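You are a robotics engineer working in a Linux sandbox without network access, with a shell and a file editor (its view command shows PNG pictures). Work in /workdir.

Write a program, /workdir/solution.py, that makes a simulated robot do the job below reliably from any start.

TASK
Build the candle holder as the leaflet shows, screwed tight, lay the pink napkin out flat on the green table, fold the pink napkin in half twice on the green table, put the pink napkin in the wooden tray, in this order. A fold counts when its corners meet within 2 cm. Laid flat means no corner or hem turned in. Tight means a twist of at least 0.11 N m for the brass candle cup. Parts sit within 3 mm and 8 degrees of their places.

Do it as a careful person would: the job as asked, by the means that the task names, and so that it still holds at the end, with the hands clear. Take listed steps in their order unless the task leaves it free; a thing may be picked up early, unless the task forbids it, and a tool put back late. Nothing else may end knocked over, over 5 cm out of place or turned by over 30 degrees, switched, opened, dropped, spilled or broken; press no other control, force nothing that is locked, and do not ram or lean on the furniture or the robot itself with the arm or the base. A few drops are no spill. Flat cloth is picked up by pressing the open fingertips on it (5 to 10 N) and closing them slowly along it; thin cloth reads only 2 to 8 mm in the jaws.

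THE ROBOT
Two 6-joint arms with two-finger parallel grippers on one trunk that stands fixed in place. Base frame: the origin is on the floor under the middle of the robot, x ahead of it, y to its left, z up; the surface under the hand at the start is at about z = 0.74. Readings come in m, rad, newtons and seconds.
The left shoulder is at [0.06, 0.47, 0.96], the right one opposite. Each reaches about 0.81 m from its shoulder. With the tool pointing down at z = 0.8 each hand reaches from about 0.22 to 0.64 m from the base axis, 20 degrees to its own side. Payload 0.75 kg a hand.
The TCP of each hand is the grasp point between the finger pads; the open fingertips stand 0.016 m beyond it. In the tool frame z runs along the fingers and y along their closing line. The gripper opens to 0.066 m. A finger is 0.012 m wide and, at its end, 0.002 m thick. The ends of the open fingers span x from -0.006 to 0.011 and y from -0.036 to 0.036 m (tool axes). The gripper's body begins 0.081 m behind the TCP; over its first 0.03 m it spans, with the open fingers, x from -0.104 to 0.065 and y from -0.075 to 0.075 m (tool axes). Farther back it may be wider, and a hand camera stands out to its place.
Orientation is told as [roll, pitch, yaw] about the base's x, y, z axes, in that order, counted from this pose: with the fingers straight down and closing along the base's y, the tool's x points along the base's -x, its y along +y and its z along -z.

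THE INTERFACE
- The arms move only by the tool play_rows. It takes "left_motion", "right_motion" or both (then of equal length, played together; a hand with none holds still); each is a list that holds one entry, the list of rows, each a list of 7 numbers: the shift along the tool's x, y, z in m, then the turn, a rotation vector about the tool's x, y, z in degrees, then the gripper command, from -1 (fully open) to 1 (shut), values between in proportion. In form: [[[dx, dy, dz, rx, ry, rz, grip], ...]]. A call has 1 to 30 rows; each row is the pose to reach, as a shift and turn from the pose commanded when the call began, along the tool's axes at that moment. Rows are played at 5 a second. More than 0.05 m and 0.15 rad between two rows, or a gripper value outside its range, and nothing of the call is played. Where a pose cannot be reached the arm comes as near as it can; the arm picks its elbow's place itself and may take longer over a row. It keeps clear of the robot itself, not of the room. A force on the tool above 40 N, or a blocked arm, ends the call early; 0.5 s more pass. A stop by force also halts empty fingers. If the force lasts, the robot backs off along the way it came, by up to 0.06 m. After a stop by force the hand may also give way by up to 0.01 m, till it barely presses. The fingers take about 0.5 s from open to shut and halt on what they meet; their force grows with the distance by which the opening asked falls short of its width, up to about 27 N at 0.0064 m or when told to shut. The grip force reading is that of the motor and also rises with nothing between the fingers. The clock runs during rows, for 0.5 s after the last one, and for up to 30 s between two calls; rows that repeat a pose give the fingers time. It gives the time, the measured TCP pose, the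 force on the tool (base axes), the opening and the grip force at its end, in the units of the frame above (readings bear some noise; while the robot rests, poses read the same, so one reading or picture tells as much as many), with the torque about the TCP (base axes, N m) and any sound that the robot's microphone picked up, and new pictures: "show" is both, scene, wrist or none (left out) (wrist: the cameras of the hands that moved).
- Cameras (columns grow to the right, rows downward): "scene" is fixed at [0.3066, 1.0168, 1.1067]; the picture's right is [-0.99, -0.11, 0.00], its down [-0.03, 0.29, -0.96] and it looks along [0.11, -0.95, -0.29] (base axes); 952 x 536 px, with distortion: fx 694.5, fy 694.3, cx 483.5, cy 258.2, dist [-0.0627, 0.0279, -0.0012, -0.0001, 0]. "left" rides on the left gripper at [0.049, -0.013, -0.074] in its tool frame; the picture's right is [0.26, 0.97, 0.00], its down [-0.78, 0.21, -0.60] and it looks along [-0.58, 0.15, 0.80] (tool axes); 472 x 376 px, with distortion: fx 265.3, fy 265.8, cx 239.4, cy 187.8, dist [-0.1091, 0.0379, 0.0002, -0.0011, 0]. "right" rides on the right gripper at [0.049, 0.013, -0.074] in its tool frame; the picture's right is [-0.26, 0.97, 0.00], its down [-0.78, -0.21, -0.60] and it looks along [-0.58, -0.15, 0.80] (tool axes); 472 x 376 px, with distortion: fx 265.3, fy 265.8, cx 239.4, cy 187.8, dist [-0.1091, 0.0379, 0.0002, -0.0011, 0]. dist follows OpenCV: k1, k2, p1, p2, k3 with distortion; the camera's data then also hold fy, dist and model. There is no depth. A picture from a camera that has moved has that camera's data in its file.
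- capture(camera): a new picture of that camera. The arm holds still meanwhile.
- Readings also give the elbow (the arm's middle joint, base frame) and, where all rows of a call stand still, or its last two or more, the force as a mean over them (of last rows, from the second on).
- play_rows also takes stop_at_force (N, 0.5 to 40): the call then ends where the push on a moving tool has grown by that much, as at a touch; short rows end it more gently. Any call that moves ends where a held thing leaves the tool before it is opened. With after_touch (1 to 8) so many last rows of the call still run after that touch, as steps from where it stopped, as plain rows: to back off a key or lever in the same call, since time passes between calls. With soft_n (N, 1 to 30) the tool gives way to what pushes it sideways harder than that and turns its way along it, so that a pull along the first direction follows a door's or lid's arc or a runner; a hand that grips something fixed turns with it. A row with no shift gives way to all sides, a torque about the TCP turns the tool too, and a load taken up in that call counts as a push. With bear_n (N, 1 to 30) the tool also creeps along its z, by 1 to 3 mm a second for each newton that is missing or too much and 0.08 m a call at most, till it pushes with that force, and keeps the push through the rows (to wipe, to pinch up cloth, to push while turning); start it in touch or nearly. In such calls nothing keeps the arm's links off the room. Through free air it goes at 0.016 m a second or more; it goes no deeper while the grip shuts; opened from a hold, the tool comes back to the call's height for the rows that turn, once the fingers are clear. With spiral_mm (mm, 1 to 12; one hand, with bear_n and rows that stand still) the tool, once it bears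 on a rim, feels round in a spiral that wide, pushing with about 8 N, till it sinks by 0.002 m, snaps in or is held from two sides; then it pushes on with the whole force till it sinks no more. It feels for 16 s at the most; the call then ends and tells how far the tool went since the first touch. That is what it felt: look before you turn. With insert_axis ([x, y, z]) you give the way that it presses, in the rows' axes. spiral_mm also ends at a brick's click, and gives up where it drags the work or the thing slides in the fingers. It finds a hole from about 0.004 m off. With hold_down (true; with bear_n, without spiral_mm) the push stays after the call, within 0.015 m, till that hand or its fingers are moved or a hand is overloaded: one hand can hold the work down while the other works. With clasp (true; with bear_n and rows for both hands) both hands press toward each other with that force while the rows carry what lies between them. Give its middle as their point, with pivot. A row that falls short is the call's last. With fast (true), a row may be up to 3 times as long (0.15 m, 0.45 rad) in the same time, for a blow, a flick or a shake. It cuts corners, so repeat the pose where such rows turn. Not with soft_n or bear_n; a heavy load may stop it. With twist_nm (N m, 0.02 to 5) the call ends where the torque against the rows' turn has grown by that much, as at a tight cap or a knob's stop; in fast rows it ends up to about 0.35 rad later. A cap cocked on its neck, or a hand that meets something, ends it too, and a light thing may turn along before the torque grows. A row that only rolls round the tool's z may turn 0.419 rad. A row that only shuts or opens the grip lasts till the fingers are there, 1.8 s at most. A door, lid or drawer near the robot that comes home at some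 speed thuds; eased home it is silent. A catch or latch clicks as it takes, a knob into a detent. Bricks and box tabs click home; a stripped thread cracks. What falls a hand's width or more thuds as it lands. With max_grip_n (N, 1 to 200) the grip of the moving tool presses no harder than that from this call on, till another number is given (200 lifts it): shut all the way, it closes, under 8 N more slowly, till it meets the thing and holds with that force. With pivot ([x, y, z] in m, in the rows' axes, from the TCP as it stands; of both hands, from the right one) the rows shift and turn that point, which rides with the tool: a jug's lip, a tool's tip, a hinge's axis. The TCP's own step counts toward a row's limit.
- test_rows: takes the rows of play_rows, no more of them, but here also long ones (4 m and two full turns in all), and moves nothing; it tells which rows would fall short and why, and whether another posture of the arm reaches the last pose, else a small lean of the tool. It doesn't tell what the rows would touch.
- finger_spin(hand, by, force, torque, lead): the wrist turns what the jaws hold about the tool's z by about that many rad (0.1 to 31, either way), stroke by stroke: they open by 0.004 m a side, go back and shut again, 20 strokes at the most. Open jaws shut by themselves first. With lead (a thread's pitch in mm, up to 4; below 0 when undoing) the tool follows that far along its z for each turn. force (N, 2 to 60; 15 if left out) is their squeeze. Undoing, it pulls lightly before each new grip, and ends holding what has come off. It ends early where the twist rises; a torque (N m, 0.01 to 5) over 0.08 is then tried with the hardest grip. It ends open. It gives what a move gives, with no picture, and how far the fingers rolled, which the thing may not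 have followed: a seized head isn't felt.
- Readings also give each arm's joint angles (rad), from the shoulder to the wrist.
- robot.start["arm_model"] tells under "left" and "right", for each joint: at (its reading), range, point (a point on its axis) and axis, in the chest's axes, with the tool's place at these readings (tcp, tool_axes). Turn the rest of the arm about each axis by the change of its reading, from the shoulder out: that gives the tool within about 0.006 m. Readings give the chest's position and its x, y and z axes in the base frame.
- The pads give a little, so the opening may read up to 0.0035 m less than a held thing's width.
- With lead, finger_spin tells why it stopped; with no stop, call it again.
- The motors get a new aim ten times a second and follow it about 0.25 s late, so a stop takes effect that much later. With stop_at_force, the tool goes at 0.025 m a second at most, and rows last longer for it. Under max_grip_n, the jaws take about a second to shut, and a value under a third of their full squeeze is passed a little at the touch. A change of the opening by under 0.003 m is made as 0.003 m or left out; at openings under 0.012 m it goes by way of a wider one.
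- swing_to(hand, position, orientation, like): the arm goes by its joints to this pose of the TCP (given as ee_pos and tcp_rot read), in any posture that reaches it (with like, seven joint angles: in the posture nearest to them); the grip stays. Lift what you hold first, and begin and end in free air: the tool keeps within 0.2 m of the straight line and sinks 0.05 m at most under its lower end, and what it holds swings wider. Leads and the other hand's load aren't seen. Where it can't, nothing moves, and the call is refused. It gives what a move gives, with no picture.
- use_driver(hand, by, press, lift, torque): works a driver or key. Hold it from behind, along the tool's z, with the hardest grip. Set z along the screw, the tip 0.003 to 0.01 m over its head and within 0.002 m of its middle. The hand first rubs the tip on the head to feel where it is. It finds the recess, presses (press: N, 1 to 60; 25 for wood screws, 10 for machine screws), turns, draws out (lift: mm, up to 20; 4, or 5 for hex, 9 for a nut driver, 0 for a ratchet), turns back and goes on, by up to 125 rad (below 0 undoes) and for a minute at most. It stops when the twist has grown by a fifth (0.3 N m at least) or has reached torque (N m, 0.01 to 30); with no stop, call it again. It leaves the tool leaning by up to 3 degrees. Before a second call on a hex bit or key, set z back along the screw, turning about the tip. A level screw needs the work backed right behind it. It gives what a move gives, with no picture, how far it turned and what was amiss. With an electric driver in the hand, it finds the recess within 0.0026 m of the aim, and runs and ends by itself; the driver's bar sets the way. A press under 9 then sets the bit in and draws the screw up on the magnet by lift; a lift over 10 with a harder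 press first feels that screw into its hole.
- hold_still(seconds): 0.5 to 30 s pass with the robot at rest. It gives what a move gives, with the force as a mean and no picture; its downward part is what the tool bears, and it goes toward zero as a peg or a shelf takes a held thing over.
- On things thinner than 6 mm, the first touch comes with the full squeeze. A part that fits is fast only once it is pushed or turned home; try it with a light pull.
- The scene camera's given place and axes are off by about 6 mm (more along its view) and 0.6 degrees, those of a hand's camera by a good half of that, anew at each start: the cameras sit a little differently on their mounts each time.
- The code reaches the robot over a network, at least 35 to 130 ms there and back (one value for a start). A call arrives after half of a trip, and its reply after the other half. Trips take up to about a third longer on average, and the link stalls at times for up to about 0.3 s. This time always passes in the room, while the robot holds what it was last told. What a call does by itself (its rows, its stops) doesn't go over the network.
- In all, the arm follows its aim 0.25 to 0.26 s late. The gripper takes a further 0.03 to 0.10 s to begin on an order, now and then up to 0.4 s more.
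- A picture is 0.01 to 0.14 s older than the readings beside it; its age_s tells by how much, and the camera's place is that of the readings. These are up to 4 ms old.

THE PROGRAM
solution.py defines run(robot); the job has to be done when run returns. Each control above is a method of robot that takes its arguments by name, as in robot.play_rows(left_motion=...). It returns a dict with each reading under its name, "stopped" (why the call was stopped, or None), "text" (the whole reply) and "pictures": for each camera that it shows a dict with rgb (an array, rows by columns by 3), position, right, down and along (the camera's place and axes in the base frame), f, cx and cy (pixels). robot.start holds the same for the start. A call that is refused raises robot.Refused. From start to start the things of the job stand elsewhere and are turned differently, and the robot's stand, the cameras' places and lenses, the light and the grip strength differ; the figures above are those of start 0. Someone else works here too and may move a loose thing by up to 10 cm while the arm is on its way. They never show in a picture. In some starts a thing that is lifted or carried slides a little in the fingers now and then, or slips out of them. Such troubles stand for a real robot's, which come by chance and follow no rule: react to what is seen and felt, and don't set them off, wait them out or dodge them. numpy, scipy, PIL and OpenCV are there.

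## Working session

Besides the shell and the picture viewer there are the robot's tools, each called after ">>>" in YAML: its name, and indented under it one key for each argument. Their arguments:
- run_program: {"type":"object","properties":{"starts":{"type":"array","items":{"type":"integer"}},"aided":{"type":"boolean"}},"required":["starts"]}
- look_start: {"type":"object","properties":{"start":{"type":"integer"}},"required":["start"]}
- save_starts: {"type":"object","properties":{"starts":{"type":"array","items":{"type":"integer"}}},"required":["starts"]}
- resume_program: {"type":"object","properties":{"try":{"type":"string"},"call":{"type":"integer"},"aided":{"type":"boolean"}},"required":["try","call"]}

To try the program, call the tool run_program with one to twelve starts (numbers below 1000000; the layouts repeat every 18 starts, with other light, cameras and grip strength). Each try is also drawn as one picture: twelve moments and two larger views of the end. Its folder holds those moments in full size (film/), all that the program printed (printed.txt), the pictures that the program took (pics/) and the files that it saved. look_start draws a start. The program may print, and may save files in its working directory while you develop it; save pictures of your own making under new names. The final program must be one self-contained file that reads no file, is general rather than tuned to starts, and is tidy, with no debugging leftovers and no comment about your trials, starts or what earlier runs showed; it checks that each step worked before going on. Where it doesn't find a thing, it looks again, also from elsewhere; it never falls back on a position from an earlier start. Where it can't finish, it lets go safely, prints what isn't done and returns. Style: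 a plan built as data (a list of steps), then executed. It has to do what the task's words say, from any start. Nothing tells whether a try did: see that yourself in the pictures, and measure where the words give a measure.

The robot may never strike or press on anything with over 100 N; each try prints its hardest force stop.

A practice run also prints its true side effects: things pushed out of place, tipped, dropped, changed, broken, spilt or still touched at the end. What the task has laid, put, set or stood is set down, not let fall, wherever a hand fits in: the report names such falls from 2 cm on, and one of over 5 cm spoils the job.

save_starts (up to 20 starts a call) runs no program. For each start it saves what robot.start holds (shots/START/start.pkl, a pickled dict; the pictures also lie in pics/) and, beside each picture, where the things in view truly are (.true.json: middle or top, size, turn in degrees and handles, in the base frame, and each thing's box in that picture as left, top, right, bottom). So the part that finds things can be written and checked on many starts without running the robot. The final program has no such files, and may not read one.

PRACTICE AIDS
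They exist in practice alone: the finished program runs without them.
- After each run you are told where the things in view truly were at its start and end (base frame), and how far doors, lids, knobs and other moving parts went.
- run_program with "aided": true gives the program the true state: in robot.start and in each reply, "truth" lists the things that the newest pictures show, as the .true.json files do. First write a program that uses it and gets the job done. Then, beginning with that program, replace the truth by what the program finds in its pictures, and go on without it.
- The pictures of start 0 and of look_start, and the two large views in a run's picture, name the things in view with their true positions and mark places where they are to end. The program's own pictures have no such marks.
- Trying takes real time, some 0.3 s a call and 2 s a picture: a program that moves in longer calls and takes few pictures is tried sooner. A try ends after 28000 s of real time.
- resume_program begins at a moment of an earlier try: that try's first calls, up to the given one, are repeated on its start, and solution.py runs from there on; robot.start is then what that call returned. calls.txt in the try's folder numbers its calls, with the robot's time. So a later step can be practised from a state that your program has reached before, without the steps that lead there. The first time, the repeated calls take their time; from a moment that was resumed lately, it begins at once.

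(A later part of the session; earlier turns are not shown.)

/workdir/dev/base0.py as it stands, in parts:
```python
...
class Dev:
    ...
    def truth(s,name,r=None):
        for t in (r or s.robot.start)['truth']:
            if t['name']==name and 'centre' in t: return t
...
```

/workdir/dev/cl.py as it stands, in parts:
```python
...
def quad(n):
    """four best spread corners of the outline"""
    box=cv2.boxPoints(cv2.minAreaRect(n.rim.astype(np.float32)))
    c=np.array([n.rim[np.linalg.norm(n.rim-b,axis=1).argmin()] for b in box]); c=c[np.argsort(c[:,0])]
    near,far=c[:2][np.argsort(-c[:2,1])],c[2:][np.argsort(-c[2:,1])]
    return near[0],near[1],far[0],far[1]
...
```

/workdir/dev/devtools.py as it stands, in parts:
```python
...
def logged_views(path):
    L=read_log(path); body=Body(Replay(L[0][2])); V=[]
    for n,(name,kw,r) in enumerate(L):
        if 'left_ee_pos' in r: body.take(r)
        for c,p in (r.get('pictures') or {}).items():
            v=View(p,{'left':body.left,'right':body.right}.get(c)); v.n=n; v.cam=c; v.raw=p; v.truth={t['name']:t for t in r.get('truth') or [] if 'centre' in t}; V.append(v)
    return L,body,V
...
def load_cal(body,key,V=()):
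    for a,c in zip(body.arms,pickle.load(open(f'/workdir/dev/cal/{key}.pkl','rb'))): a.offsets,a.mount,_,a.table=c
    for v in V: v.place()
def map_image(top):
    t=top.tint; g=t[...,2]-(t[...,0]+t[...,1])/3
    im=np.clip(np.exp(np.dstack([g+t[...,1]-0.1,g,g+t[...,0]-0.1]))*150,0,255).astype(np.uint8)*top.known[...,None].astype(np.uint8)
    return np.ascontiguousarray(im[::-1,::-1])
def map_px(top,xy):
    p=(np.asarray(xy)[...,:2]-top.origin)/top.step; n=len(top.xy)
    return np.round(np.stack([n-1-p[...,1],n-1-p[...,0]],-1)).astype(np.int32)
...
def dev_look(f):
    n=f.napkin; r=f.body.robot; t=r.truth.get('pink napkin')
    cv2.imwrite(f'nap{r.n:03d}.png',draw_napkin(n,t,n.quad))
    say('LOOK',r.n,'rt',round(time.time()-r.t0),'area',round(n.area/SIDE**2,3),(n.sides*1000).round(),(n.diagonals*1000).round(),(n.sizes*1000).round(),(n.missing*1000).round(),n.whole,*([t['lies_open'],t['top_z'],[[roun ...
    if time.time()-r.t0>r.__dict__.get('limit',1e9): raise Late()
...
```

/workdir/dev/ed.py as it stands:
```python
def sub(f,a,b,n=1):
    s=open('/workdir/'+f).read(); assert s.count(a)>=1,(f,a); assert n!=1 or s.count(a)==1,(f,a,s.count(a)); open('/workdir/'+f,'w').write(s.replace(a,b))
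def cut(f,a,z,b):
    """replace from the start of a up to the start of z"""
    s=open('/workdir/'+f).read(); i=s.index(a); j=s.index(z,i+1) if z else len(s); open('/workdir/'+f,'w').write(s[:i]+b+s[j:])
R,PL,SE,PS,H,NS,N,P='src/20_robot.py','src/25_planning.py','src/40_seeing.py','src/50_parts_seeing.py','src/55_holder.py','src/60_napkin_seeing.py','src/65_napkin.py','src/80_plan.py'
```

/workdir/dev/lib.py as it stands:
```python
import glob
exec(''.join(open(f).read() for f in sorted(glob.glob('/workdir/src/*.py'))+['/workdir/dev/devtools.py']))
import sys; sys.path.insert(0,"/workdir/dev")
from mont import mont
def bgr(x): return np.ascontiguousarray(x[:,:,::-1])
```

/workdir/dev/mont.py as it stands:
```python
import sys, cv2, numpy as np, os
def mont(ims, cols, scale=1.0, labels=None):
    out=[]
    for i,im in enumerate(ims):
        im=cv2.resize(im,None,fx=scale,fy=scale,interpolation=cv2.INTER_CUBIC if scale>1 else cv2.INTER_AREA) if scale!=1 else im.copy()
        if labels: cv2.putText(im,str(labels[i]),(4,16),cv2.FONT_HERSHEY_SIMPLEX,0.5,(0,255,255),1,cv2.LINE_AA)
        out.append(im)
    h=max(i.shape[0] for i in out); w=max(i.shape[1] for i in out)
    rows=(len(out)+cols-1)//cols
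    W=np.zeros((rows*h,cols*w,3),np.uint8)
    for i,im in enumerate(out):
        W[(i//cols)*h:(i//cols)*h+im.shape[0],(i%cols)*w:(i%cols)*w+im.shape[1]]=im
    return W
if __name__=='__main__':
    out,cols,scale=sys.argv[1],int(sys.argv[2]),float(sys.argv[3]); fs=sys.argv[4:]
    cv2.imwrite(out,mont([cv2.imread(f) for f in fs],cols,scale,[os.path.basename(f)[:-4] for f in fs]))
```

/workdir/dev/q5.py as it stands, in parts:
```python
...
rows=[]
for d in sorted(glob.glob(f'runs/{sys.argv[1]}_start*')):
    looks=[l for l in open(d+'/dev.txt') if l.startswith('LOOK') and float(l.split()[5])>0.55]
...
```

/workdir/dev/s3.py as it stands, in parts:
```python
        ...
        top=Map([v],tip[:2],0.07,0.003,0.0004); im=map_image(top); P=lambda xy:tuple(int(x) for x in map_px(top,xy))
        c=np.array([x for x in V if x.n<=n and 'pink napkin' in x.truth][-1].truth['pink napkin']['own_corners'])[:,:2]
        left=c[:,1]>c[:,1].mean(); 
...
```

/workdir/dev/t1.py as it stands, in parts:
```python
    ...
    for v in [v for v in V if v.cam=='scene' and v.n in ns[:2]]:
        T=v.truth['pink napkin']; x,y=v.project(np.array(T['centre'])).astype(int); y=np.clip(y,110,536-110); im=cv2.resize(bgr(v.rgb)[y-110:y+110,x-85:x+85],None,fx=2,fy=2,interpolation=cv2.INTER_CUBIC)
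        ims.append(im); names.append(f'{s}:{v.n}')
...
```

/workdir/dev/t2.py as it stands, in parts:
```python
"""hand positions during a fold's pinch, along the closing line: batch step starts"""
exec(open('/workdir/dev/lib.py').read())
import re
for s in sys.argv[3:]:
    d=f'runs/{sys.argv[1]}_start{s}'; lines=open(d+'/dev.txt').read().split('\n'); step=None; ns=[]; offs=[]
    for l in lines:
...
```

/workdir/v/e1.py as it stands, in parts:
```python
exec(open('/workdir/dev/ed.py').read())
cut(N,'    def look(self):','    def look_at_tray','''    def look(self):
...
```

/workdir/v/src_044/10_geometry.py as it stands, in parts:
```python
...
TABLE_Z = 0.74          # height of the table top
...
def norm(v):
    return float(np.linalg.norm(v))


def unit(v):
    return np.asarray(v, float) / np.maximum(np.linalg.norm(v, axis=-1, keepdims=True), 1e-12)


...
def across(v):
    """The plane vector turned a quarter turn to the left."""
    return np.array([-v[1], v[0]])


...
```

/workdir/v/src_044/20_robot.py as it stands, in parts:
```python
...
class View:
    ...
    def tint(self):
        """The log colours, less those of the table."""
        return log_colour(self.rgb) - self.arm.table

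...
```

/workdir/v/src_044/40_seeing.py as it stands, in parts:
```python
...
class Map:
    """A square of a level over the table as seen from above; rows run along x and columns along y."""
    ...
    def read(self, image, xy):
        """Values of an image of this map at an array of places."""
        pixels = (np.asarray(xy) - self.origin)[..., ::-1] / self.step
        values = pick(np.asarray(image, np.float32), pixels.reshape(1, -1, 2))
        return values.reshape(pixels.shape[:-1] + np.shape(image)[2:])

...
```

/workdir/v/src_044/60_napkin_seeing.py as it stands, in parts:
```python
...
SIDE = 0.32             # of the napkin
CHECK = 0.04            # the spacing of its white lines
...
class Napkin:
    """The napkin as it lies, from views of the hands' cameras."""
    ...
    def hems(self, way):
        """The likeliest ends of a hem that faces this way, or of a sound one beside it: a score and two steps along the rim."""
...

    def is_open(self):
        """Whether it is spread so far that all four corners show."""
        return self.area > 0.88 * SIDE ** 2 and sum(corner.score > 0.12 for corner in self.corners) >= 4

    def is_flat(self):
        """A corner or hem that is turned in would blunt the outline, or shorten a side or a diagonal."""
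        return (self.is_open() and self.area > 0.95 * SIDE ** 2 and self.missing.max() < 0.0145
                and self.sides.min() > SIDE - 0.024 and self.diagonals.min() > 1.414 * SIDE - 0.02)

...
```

```bash
cd /workdir; python3 - <<'E'
exec(open('/workdir/dev/ed.py').read())
sub(NS,'''    def is_open(self):''','''    def chord(self, xy, way):
        """The ends of the straight cut through the napkin that passes this place in this direction."""
        steps = np.arange(-0.25, 0.25, 0.001)
        places = xy + steps[:, None, None] * way + np.linspace(-0.02, 0.02, 9)[:, None] * across(way)
        inside = steps[self.map.read(self.mask, places).mean(1) > 0.5]
        return xy + inside[0] * way, xy + inside[-1] * way

    def line_shift(self, way):
        """How far in this direction the middle of the flat napkin lies from its middle line.

        The white lines do not stand equally far from opposite hems.
        """
        depths, firsts = np.arange(0.6, 1.55, 0.0125) * CHECK, []
        chords = np.array([self.chord(self.centre + aside * across(way), way) for aside in np.linspace(-0.12, 0.12, 25)])
        for ends, inward in ((chords[:, 0], way), (chords[:, 1], -way)):
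            red = self.map.read(self.map.tint[..., 0], ends + depths[:, None, None] * inward)
            firsts.append(depths[4 + np.convolve(np.median(red, 1), np.ones(9), "valid").argmin()])
        return (firsts[1] - firsts[0]) / 2

    def is_open(self):''')
E
cat > dev/t3.py <<'E'
"""line shift on flat looks"""
exec(open('/workdir/dev/lib.py').read())
for d in sorted(glob.glob(f'runs/{sys.argv[1]}_start*')):
    looks=[l for l in open(d+'/dev.txt') if l.startswith('LOOK') and float(l.split()[5])>0.93]
    if not looks: continue
    L,b,V=logged_views(d); load_cal(b,d.split('start')[1],V)
    for l in looks:
        n=int(l.split()[1]); vs=[v for v in V if n-1<=v.n<=n and v.arm]
        t=vs[-1].truth.get('pink napkin') or vs[0].truth['pink napkin']; c=np.array(t['own_corners'])
        nap=Napkin(vs,c.mean(0)[:2]); q=nap.quad; y=unit(q[0]+q[3]-q[1]-q[2]); x=-across(y)
        off=np.linalg.norm(nap.quad[:,None]-c[:,:2],axis=2); k=off.argmin(1); c=c[k]
        print(d[-2:],n,round(nap.area/SIDE**2,2),int(nap.is_flat()),k,[round(1000*nap.line_shift(w),1) for w in (x,y)],[round(1000*norm(np.subtract(*nap.chord(q.mean(0),w)))) for w in (x,y)],'miss',(nap.missing*1000).round().astype(int),'off',(off.min(1)*1000).round().astype(int),'z',((c[:,2]-TABLE_Z)*1000).round().astype(int),(nap.sides*1000).round().astype(int),(nap.diagonals*1000).round().astype(int),np.round(sorted([k.score for k in nap.corners])[::-1][:4],2),t['lies_open'],round((t['top_z']-TABLE_Z)*1000))
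    del L,V
E
python3 dev/t3.py 044
```

```text
t0 77 0.96 0 [3 2 1 0] [np.float64(0.0), np.float64(1.2)] [313, 317] miss [ 4  5 12  5] off [10  8 21 24] z [1 1 1 6] [316 320 291 298] [428 437] [0.94 0.88 0.87 0.83] 0.96 20
t0 87 0.99 1 [3 2 1 0] [np.float64(0.0), np.float64(0.7)] [315, 319] miss [ 3  4  0 10] off [11  7 20 18] z [1 1 1 6] [316 318 307 313] [444 443] [0.9  0.89 0.79 0.45] 0.98 7
t0 102 0.99 1 [3 2 1 0] [np.float64(0.2), np.float64(1.0)] [318, 318] miss [5 4 1 9] off [ 6  6 20 18] z [1 1 1 6] [313 309 311 314] [440 442] [0.92 0.9  0.79 0.39] 0.98 14
t0 123 0.99 1 [3 2 1 0] [np.float64(0.0), np.float64(0.8)] [319, 321] miss [4 6 3 3] off [15  8 18 21] z [5 3 4 2] [302 311 314 315] [433 446] [0.9  0.88 0.85 0.77] 0.99 19
t1 69 0.97 0 [3 2 1 0] [np.float64(1.7), np.float64(2.0)] [320, 313] miss [12  6  2 11] off [28  4  7 11] z [1 1 1 6] [315 283 314 303] [415 444] [0.91 0.88 0.5  0.44] 0.96 15
t1 81 0.97 0 [3 2 1 0] [np.float64(1.2), np.float64(2.0)] [317, 312] miss [17  5  4 11] off [28  4  5 12] z [1 1 1 5] [314 280 316 312] [431 434] [0.94 0.93 0.3  0.15] 0.97 12
t1 93 0.96 0 [3 2 1 0] [np.float64(1.0), np.float64(2.2)] [313, 311] miss [18  4  5  4] off [28  5  5 14] z [1 1 1 5] [319 277 315 310] [431 434] [0.92 0.88 0.52 0.23] 0.94 13
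t1 105 0.98 0 [3 2 1 0] [np.float64(1.0), np.float64(2.0)] [314, 315] miss [26  4  4 10] off [29  4  5 10] z [1 1 1 7] [317 282 316 311] [425 441] [0.94 0.9  0.14 0.13] 0.98 10
t1 117 0.97 0 [3 2 1 0] [np.float64(1.0), np.float64(2.5)] [315, 312] miss [27  4  5  9] off [28  4  4 12] z [1 1 1 7] [315 280 317 311] [433 432] [0.91 0.91 0.24 0.2 ] 0.95 10
t1 138 0.97 0 [3 2 1 0] [np.float64(0.2), np.float64(2.0)] [316, 315] miss [27  3  6  7] off [24  4  6 15] z [1 1 2 1] [316 271 318 308] [428 431] [0.93 0.89 0.83 0.16] 0.96 14
t1 150 0.95 0 [3 2 1 0] [np.float64(0.8), np.float64(2.7)] [313, 309] miss [26  3  6  7] off [26  4  3 15] z [1 1 1 1] [309 278 316 306] [432 423] [0.91 0.79 0.78 0.23] 0.95 11
t1 162 0.97 0 [3 2 1 0] [np.float64(0.8), np.float64(2.2)] [315, 314] miss [27  5  3  5] off [26  4  3 14] z [1 1 2 1] [317 284 317 305] [428 437] [0.94 0.89 0.74 0.21] 0.96 11
t1 174 0.97 0 [3 2 1 0] [np.float64(0.8), np.float64(2.0)] [315, 313] miss [25  4  5  6] off [27  3  4 14] z [1 1 2 1] [315 283 317 309] [433 432] [0.94 0.9  0.82 0.18] 0.97 12
t1 186 0.98 0 [3 2 1 0] [np.float64(1.0), np.float64(1.7)] [316, 315] miss [24  5  4  6] off [27  3  4 13] z [1 1 2 1] [317 287 317 307] [429 439] [0.96 0.93 0.82 0.18] 0.97 12
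t1 207 0.99 0 [3 2 1 0] [np.float64(0.5), np.float64(2.0)] [320, 319] miss [25  4  4  4] off [25  5  4  8] z [1 1 2 2] [321 281 317 312] [431 440] [0.93 0.89 0.85 0.21] 0.98 11
t1 219 0.98 0 [3 2 1 0] [np.float64(0.8), np.float64(1.7)] [318, 315] miss [25  4  5  2] off [28  4  5  8] z [1 1 1 2] [317 284 318 310] [434 435] [0.9  0.84 0.81 0.11] 0.97 12
t1 241 0.98 0 [2 1 0 3] [np.float64(2.0), np.float64(-2.5)] [320, 315] miss [11  6  7 26] off [ 9  7  5 21] z [1 2 1 1] [292 293 316 308] [426 428] [0.7  0.54 0.46] 0.96 16
t1 255 0.95 0 [2 1 0 3] [np.float64(1.5), np.float64(0.5)] [322, 306] miss [10  4  9 27] off [10  2  5 22] z [1 1 1 1] [288 287 310 310] [424 421] [0.89 0.36 0.32 0.02] 0.93 18
t1 277 0.96 0 [2 1 0 3] [np.float64(-0.5), np.float64(-2.5)] [318, 317] miss [13  3  5 23] off [ 7  7  5 37] z [4 3 1 5] [308 284 314 275] [423 414] [0.67 0.64 0.44 0.05] 0.95 16
10 143 0.97 0 [3 2 1 0] [np.float64(0.0), np.float64(1.0)] [310, 320] miss [9 2 5 3] off [3 3 9 9] z [5 1 1 5] [308 309 308 314] [428 449] [0.9  0.87 0.79 0.47] 0.96 11
10 155 1.01 1 [3 2 1 0] [np.float64(0.5), np.float64(0.7)] [318, 323] miss [8 1 5 4] off [2 2 9 7] z [9 1 1 6] [313 318 317 314] [445 447] [0.91 0.91 0.81 0.71] 0.99 9
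11 101 0.96 0 [3 2 1 0] [np.float64(-3.5), np.float64(1.0)] [308, 319] miss [8 6 6 1] off [ 8  4 10  9] z [3 1 1 2] [295 307 315 311] [429 439] [0.92 0.67 0.59 0.58] 0.94 16
11 113 0.99 1 [3 2 1 0] [np.float64(0.7), np.float64(1.3)] [313, 320] miss [6 6 5 4] off [5 3 9 9] z [4 1 1 2] [313 313 315 310] [443 442] [0.9  0.84 0.82 0.61] 0.97 9
15 116 0.97 0 [2 1 0 3] [np.float64(1.5), np.float64(-0.8)] [314, 320] miss [ 2  6 15 14] off [ 6  6  8 49] z [1 6 4 1] [322 314 309 258] [445 403] [0.83 0.8  0.74 0.14] 0.95 11
15 140 0.95 0 [2 1 0 3] [np.float64(0.0), np.float64(0.0)] [311, 315] miss [ 2  3  7 16] off [ 7  8  8 49] z [1 6 7 1] [319 307 309 269] [440 411] [0.88 0.88 0.86 0.14] 0.94 11
22 42 0.98 0 [3 2 1 0] [np.float64(1.2), np.float64(0.5)] [312, 320] miss [8 4 3 9] off [ 8  2 12  8] z [ 1  1  1 13] [304 316 311 310] [431 446] [0.9  0.9  0.85 0.44] 0.96 13
22 54 0.99 1 [3 2 1 0] [np.float64(1.5), np.float64(0.5)] [314, 322] miss [ 4  5  1 10] off [ 4  3 12  8] z [ 1  1  1 13] [311 318 313 313] [441 446] [0.91 0.91 0.89 0.85] 0.97 13
29 42 0.96 0 [3 2 1 0] [np.float64(1.2), np.float64(1.0)] [314, 316] miss [ 6 12  3  9] off [ 9  5 13 12] z [4 1 1 1] [305 297 307 310] [425 436] [0.92 0.88 0.64 0.52] 0.96 15
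29 54 0.98 1 [3 2 1 0] [np.float64(0.7), np.float64(1.0)] [316, 317] miss [6 8 2 9] off [ 9  5 12 12] z [4 1 1 1] [310 307 313 313] [438 441] [0.92 0.91 0.91 0.65] 0.98 12
t3 78 0.95 0 [0 3 2 1] [np.float64(-1.5), np.float64(1.2)] [320, 321] miss [6 3 6 5] off [13 13  7 14] z [1 1 1 1] [309 282 288 304] [437 398] [0.84 0.66 0.55 0.19] 0.96 15
t3 90 0.97 1 [0 3 2 1] [np.float64(-0.8), np.float64(0.8)] [316, 316] miss [7 4 6 3] off [12 14  1 11] z [1 1 1 1] [315 297 309 314] [435 439] [0.89 0.86 0.81 0.36] 0.98 10
33 87 0.93 0 [3 2 1 0] [np.float64(0.7), np.float64(1.0)] [314, 286] miss [ 9 18 21  5] off [ 8  7 14  8] z [ 3  1 10  8] [311 315 300 291] [419 441] [0.86 0.85 0.78 0.03] 0.93 24
33 122 0.97 0 [3 2 1 0] [np.float64(1.0), np.float64(0.0)] [321, 300] miss [ 4  8 16  3] off [8 6 5 7] z [ 4  1 10  9] [315 318 300 302] [430 443] [0.93 0.92 0.84 0.02] 0.98 21
33 134 1.0 1 [3 2 1 0] [np.float64(0.7), np.float64(-0.2)] [318, 319] miss [ 5  3 12  4] off [8 6 8 8] z [ 5  1 10  9] [315 316 309 313] [444 442] [0.92 0.91 0.8  0.73] 1.0 10
t4 42 0.98 0 [3 2 1 0] [np.float64(0.5), np.float64(1.0)] [312, 317] miss [ 7  6  3 10] off [ 5  3 13  7] z [ 1  1  1 13] [309 314 310 305] [430 445] [0.91 0.89 0.85 0.83] 0.97 13
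t4 54 1.0 1 [3 2 1 0] [np.float64(0.2), np.float64(0.5)] [317, 321] miss [ 4  7  0 10] off [ 5  2 13  7] z [ 1  1  1 13] [315 318 313 311] [444 445] [0.91 0.89 0.87 0.86] 0.99 13
t8 120 0.98 1 [3 2 1 0] [np.float64(0.2), np.float64(0.8)] [315, 318] miss [ 2  8 10  1] off [ 9  4 10  7] z [1 1 1 1] [316 308 307 306] [439 436] [0.89 0.86 0.64 0.49] 0.98 8
t8 234 0.99 0 [3 2 1 0] [np.float64(-0.5), np.float64(1.0)] [317, 322] miss [11  9  6  4] off [ 1 16  5 11] z [14  2  1  1] [306 323 299 308] [435 439] [0.88 0.8  0.26 0.12] 0.97 17
t8 256 0.93 0 [3 2 1 0] [np.float64(0.8), np.float64(2.2)] [320, 290] miss [12 15  7 15] off [13 10  6  8] z [14  1  1  1] [290 293 298 312] [414 430] [0.88 0.86 0.19 0.06] 0.92 18
```

```bash
cd /workdir; cat > dev/t4.py <<'E'
"""large top views: batch s:n ..."""
exec(open('/workdir/dev/lib.py').read())
ims=[];names=[]
for a in sys.argv[2:]:
    s,n=a.split(':'); n=int(n); L,b,V=logged_views(f'runs/{sys.argv[1]}_start{s}'); load_cal(b,s,V)
    vs=[v for v in V if n-1<=v.n<=n and v.arm]
    t=vs[-1].truth.get('pink napkin') or vs[0].truth['pink napkin']; c=np.array(t['own_corners'])
    top=Map(vs,c.mean(0)[:2],0.185,step=0.00055); im=map_image(top)
    for k,p in enumerate(c): cv2.circle(im,tuple(int(x) for x in map_px(top,p)),3,(0,255,255),-1)
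    ims.append(im); names.append(a); del L,V
cv2.imwrite('v/a.png',mont(ims,2,1,names))
E
python3 dev/t4.py 044 4:54 10:155 1:138 1:207
```

```text
(no output)
```

View /workdir/v/a.png

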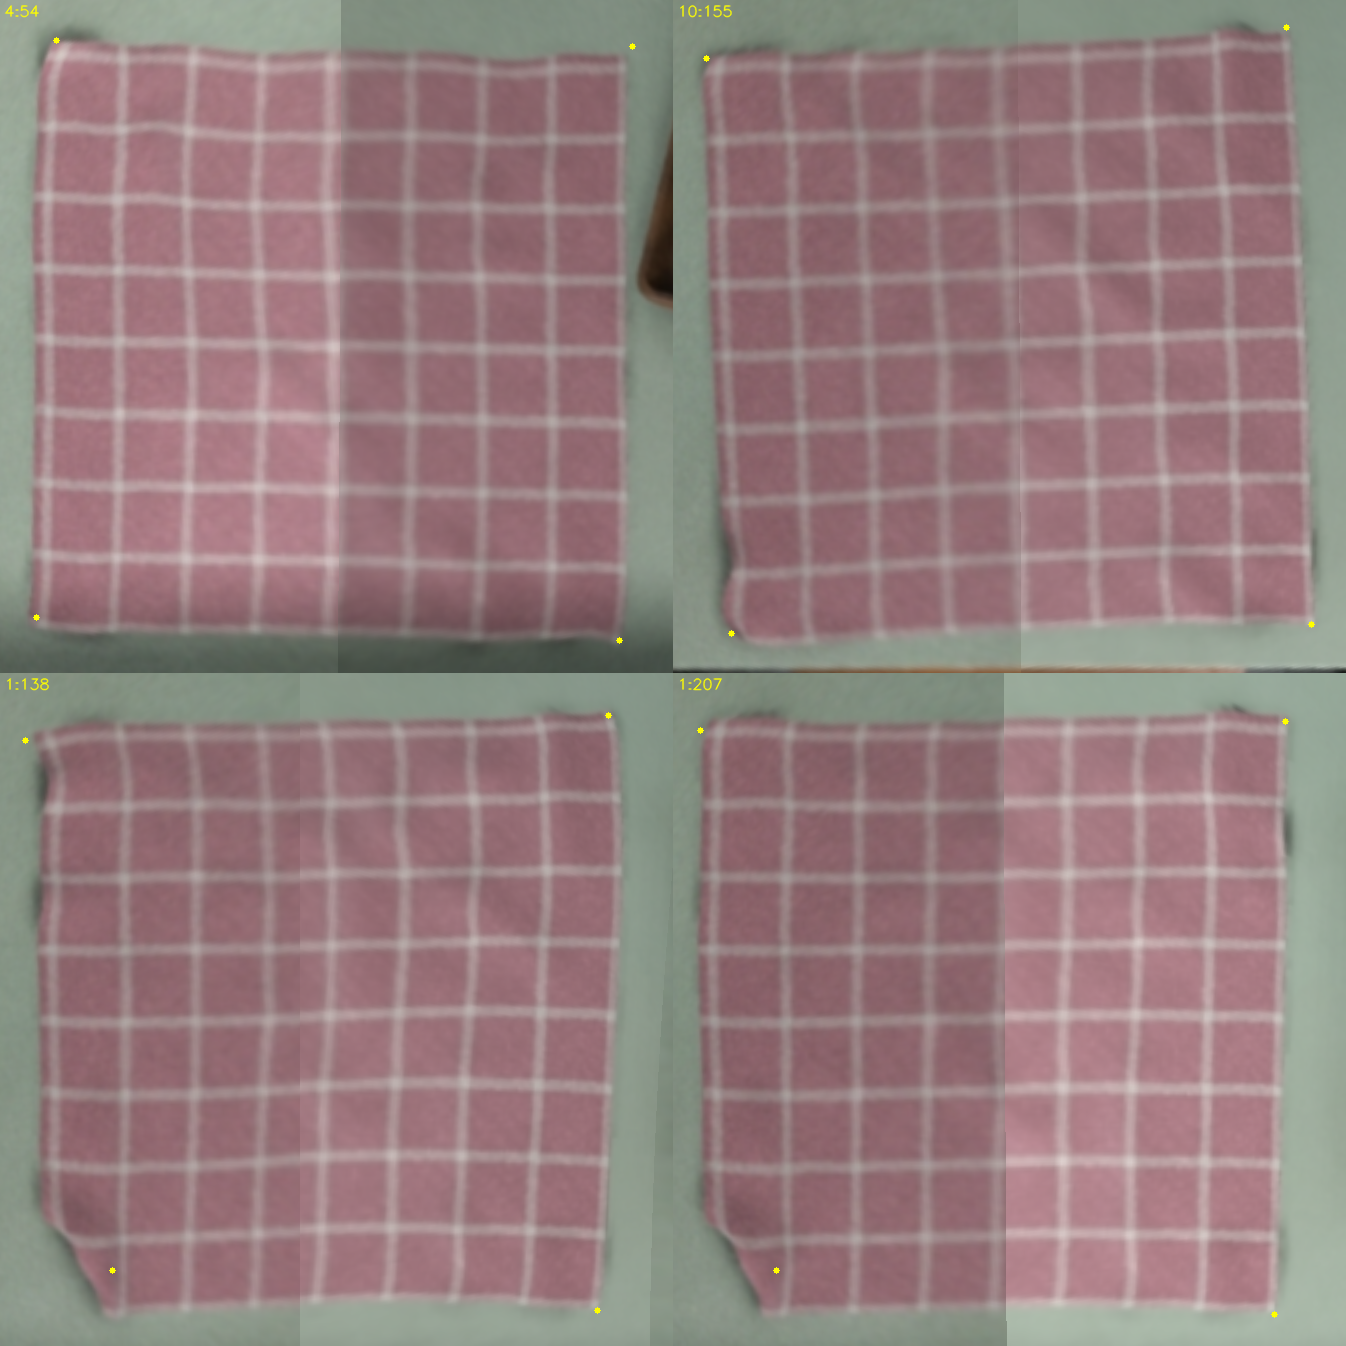

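```bash
cd /workdir; for s in 1 15; do echo == $s; grep -E '^W (STEP|sweep|pinch|carried|square|AGAIN)|^LOOK' runs/044_start$s/dev.txt | sed -e 's/\[[ 0-9.]*\] \[[ 0-9.]*\] \[[ 0-9.]*\]//' | cut -c1-190 | head -42; done; ls runs/044_start1/nap* runs/044_start15/nap* | tr '\n' ' ' | sed 's/runs.044_start//g'
```

```text
== 1
W STEP find room for the napkin
W STEP lay the napkin out flat
LOOK 48 rt 145 area 0.355  [ 19.  20.   6. 113.] True 0.36 0.795 [[505, 12, 1], [566, -45, 1], [505, -158, 1], [351, 44, 1]]
W sweep -1 297 0 0.71 4.13 [0.3503 0.0085] [ 0.4783 -0.1403]
W pinch [13, 12] [0.012, 0.0021] [0.012, 0.0021]
W carried [0.012, 0.0021] [[688, 152, 6], [705, -153, 19], [658, -94, 286], [676, 103, 275]]
W carried [0.012, 0.0021] [[643, 161, 4], [624, -160, 1], [321, -99, 30], [335, 109, 18]]
W carried [0.012, 0.0021] [[638, 162, 3], [625, -160, 1], [321, -85, 11], [341, 95, 0]]
LOOK 69 rt 298 area 0.969  [12.  6.  2.  5.] True 0.96 0.755 [[608, 161, 6], [610, -153, 1], [285, -158, 1], [316, 107, 1]]
W square 1 0.2 (array([ 0.4531, -0.0068]), 0.00858434949889665)
LOOK 81 rt 340 area 0.971  [17.  5.  4. 11.] True 0.97 0.752 [[610, 168, 5], [612, -156, 1], [287, -138, 1], [318, 125, 1]]
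W square 1 0.2 (array([0.4527, 0.001 ]), -0.007684005755016483)
LOOK 93 rt 375 area 0.959  [18.  5.  4. 10.] True 0.94 0.753 [[614, 170, 5], [612, -153, 1], [288, -125, 1], [325, 136, 1]]
W square 0 0.2 (array([0.4555, 0.0069]), -0.022495118657471717)
LOOK 105 rt 412 area 0.977  [26.  4.  4. 10.] True 0.98 0.75 [[615, 169, 7], [612, -153, 1], [288, -144, 1], [325, 129, 1]]
W square 1 0.2 (array([0.4546, 0.0007]), -0.001592000933529996)
LOOK 117 rt 451 area 0.97  [28.  3.  5.  3.] True 0.95 0.75 [[615, 173, 7], [614, -151, 1], [290, -129, 1], [326, 142, 1]]
W sweep 1 317 0 -0.03 6.93 [0.6108 0.1329] [ 0.603 -0.121]
W pinch [13, 14] [0.0018, 0.0018] [0.0018, 0.0018]
W carried [0.0018, 0.0018] [[245, 117, 274], [256, -114, 268], [216, -151, 16], [244, 124, 17]]
W carried [0.0018, 0.0018] [[579, 106, 5], [591, -109, 6], [280, -160, 1], [298, 112, 1]]
W carried [0.0018, 0.0018] [[583, 108, 0], [599, -107, 1], [289, -163, 1], [307, 116, 1]]
LOOK 138 rt 579 area 0.972  [27.  3.  6.  6.] True 0.96 0.754 [[608, 164, 1], [622, -157, 2], [295, -151, 1], [317, 116, 1]]
W square 1 0.2 (array([ 0.456 , -0.0079]), 0.020605386659087736)
LOOK 150 rt 623 area 0.951  [27.  3.  6.  6.] True 0.95 0.751 [[613, 166, 1], [621, -155, 1], [298, -137, 1], [328, 132, 1]]
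W square 0 0.2 (array([0.4596, 0.0001]), -0.006693471053999966)
LOOK 162 rt 658 area 0.973  [27.  5.  4.  5.] True 0.96 0.751 [[619, 163, 1], [620, -155, 2], [296, -153, 1], [325, 124, 1]]
W square 1 0.2 (array([ 0.459 , -0.0053]), 0.006094202062445786)
LOOK 174 rt 684 area 0.972  [25.  4.  4.  7.] True 0.97 0.752 [[621, 166, 1], [619, -156, 2], [295, -138, 1], [330, 140, 1]]
W square 0 0.2 (array([0.4598, 0.0008]), -0.01448359307897793)
LOOK 186 rt 710 area 0.978  [24.  5.  4.  6.] True 0.97 0.752 [[621, 164, 1], [619, -155, 2], [296, -151, 1], [328, 131, 1]]
W sweep 1 313 0 -0.01 6.46 [0.612  0.1225] [ 0.61   -0.1271]
W pinch [12, 12] [0.0021, 0.0018] [0.0021, 0.0018]
W carried [0.0021, 0.0018] [[255, 115, 273], [254, -106, 271], [204, -151, 15], [231, 123, 33]]
W carried [0.0021, 0.0018] [[589, 109, 7], [591, -106, 7], [278, -158, 1], [299, 118, 1]]
W carried [0.0021, 0.0018] [[598, 111, 1], [594, -105, 1], [286, -162, 1], [307, 119, 1]]
LOOK 207 rt 821 area 0.993  [26.  3.  4.  4.] True 0.98 0.751 [[615, 168, 2], [620, -154, 2], [294, -148, 1], [318, 126, 1]]
W square 1 0.2 (array([ 0.4571, -0.0014]), 0.015716491863350838)
LOOK 219 rt 858 area 0.983  [23.  4.  4.  1.] True 0.97 0.752 [[620, 168, 2], [621, -151, 1], [295, -136, 1], [329, 145, 1]]
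W sweep -1 320 0 1.52 5.14 [ 0.329  -0.1293] [ 0.5874 -0.1423]
W pinch [14, 11] [0.0021, 0.0018] [0.0021, 0.0018]
W carried [0.0018, 0.0021] [[719, -141, 29], [666, -113, 279], [693, 109, 279], [688, 156, 47]]
== 15
W STEP find room for the napkin
W STEP lay the napkin out flat
LOOK 21 rt 56 area 0.251  [165.   8.  21. 124.] True 0.27 0.816 [[564, 78, 0], [610, 30, 18], [578, 13, 18], [402, 91, 1]]
W sweep -1 328 0 -0.58 3.61 [0.5263 0.1004] [0.4705 0.015 ]
W pinch [10, 11] [0.0023, 0.008] [0.0023, 0.008]
W carried [0.0027, 0.0065] [[648, 114, 187], [672, 6, 95], [718, -119, 279], [646, 17, 181]]
W carried [0.0042, 0.0061] [[318, 123, 6], [516, 20, 4], [423, -88, 13], [358, 35, 1]]
W carried [0.003, 0.0053] [[314, 113, 1], [510, 25, 4], [412, -93, 33], [358, 36, 1]]
LOOK 46 rt 329 area 0.353  [   5.    5. 1426.   23.] True 0.35 0.782 [[295, 100, 1], [469, -3, 4], [405, -135, 9], [314, -28, 1]]
W sweep 1 361 0 0.5 3.45 [0.3185 0.0815] [ 0.418  -0.1001]
W pinch [13, 12] [0.0023, 0.0019] [0.0023, 0.0019]
W carried [0.0019, 0.0019] [[226, 132, 271], [264, -84, 242], [272, -134, 167], [243, 137, 139]]
W carried [0.0019, 0.0019] [[552, 139, 1], [559, -49, 1], [514, -131, 1], [466, 109, 1]]
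W carried [0.0019, 0.0019] [[549, 134, 6], [549, -41, 1], [515, -131, 1], [466, 109, 1]]
LOOK 70 rt 524 area 0.45  [16. 33. 19. 11.] True 0.43 0.781 [[562, 172, 1], [567, -35, 1], [503, -125, 1], [483, 121, 1]]
W sweep -1 316 0 0.14 4.27 [0.4597 0.1279] [ 0.4913 -0.0948]
W pinch [10, 12] [0.0019, 0.0019] [0.0019, 0.0019]
W carried [0.0019, 0.0019] [[640, 180, 56], [709, -88, 42], [664, -88, 284], [690, 129, 280]]
W carried [0.0019, 0.0019] [[504, 184, 2], [593, -88, 12], [328, -94, 1], [362, 132, 1]]
W carried [0.0019, 0.0019] [[502, 186, 4], [593, -88, 12], [327, -88, 1], [358, 128, 1]]
LOOK 94 rt 723 area 0.891  [20.  1.  6. 32.] True 0.86 0.77 [[494, 199, 2], [590, -82, 11], [282, -135, 1], [319, 147, 1]]
W sweep -1 310 0 1.71 3.87 [ 0.3141 -0.1184] [ 0.5601 -0.083 ]
W pinch [14, 14] [0.0019, 0.0015] [0.0019, 0.0015]
W carried [0.0019, 0.0019] [[649, -116, 20], [662, -74, 295], [678, 123, 272], [662, 139, 43]]
W carried [0.0019, 0.0019] [[640, -150, 5], [331, -97, 11], [333, 134, 1], [593, 100, 1]]
W carried [0.0019, 0.0019] [[638, -151, 3], [329, -88, 9], [331, 124, 4], [592, 100, 1]]
LOOK 116 rt 849 area 0.965  [ 2.  6. 13. 14.] True 0.95 0.751 [[607, -151, 4], [286, -133, 6], [294, 183, 1], [567, 99, 1]]
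W square 0 0.2 (array([0.4535, 0.0065]), -0.0727427259710542)
LOOK 128 rt 889 area 0.913  [ 1.  5.  6. 15.] True 0.91 0.75 [[611, -119, 5], [295, -133, 6], [295, 175, 1], [571, 127, 1]]
W square 1 0.2 (array([0.4564, 0.0186]), -0.017385986414596495)
LOOK 140 rt 933 area 0.95  [ 2.  2.  6. 17.] True 0.94 0.751 [[615, -143, 7], [293, -134, 6], [295, 178, 1], [570, 117, 1]]
W square 0 0.2 (array([0.458 , 0.0112]), -0.041569792823406365)
LOOK 152 rt 979 area 0.923  [ 1.  5.  4. 18.] True 0.92 0.75 [[619, -117, 2], [301, -132, 7], [296, 178, 1], [573, 135, 1]]
W square 0 0.2 (array([0.4603, 0.0212]), -0.005677583847067341)
LOOK 164 rt 1021 area 0.917  [ 1.  5.  4. 18.] True 0.91 0.75 [[628, -97, 2], [312, -126, 7], [293, 181, 1], [572, 152, 1]]
W sweep 1 268 0 0.03 4.43 [0.6065 0.1423] [ 0.6119 -0.0626]
W pinch [18, 15] [0.0, 0.0019] [0.0, 0.0019]
W AGAIN the fingers have not got the napkin
W STEP lay the napkin out flat
LOOK 178 rt 1086 area 0.913  [ 1.  5.  7. 18.] True 0.9 0.756 [[625, -85, 13], [317, -129, 7], [297, 184, 1], [571, 140, 1]]
W sweep -1 310 0 0.07 3.49 [0.3128 0.1552] [ 0.3293 -0.0938]
W pinch [15, 16] [0.0027, 0.0019] [0.0023, 0.0019]
1/nap048.png 1/nap069.png 1/nap081.png 1/nap093.png 1/nap105.png 1/nap117.png 1/nap138.png 1/nap150.png 1/nap162.png 1/nap174.png 1/nap186.png 1/nap207.png 1/nap219.png 1/nap241.png 1/nap255.png 1/nap277.png 1/nap298.png 1/nap320.png 1/nap341.png 15/nap021.png 15/nap046.png 15/nap070.png 15/nap094.png 15/nap116.png 15/nap128.png 15/nap140.png 15/nap152.png 15/nap164.png 15/nap178.png 15/nap200.png 15/nap214.png 15/nap235.png 15/nap249.png 
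```

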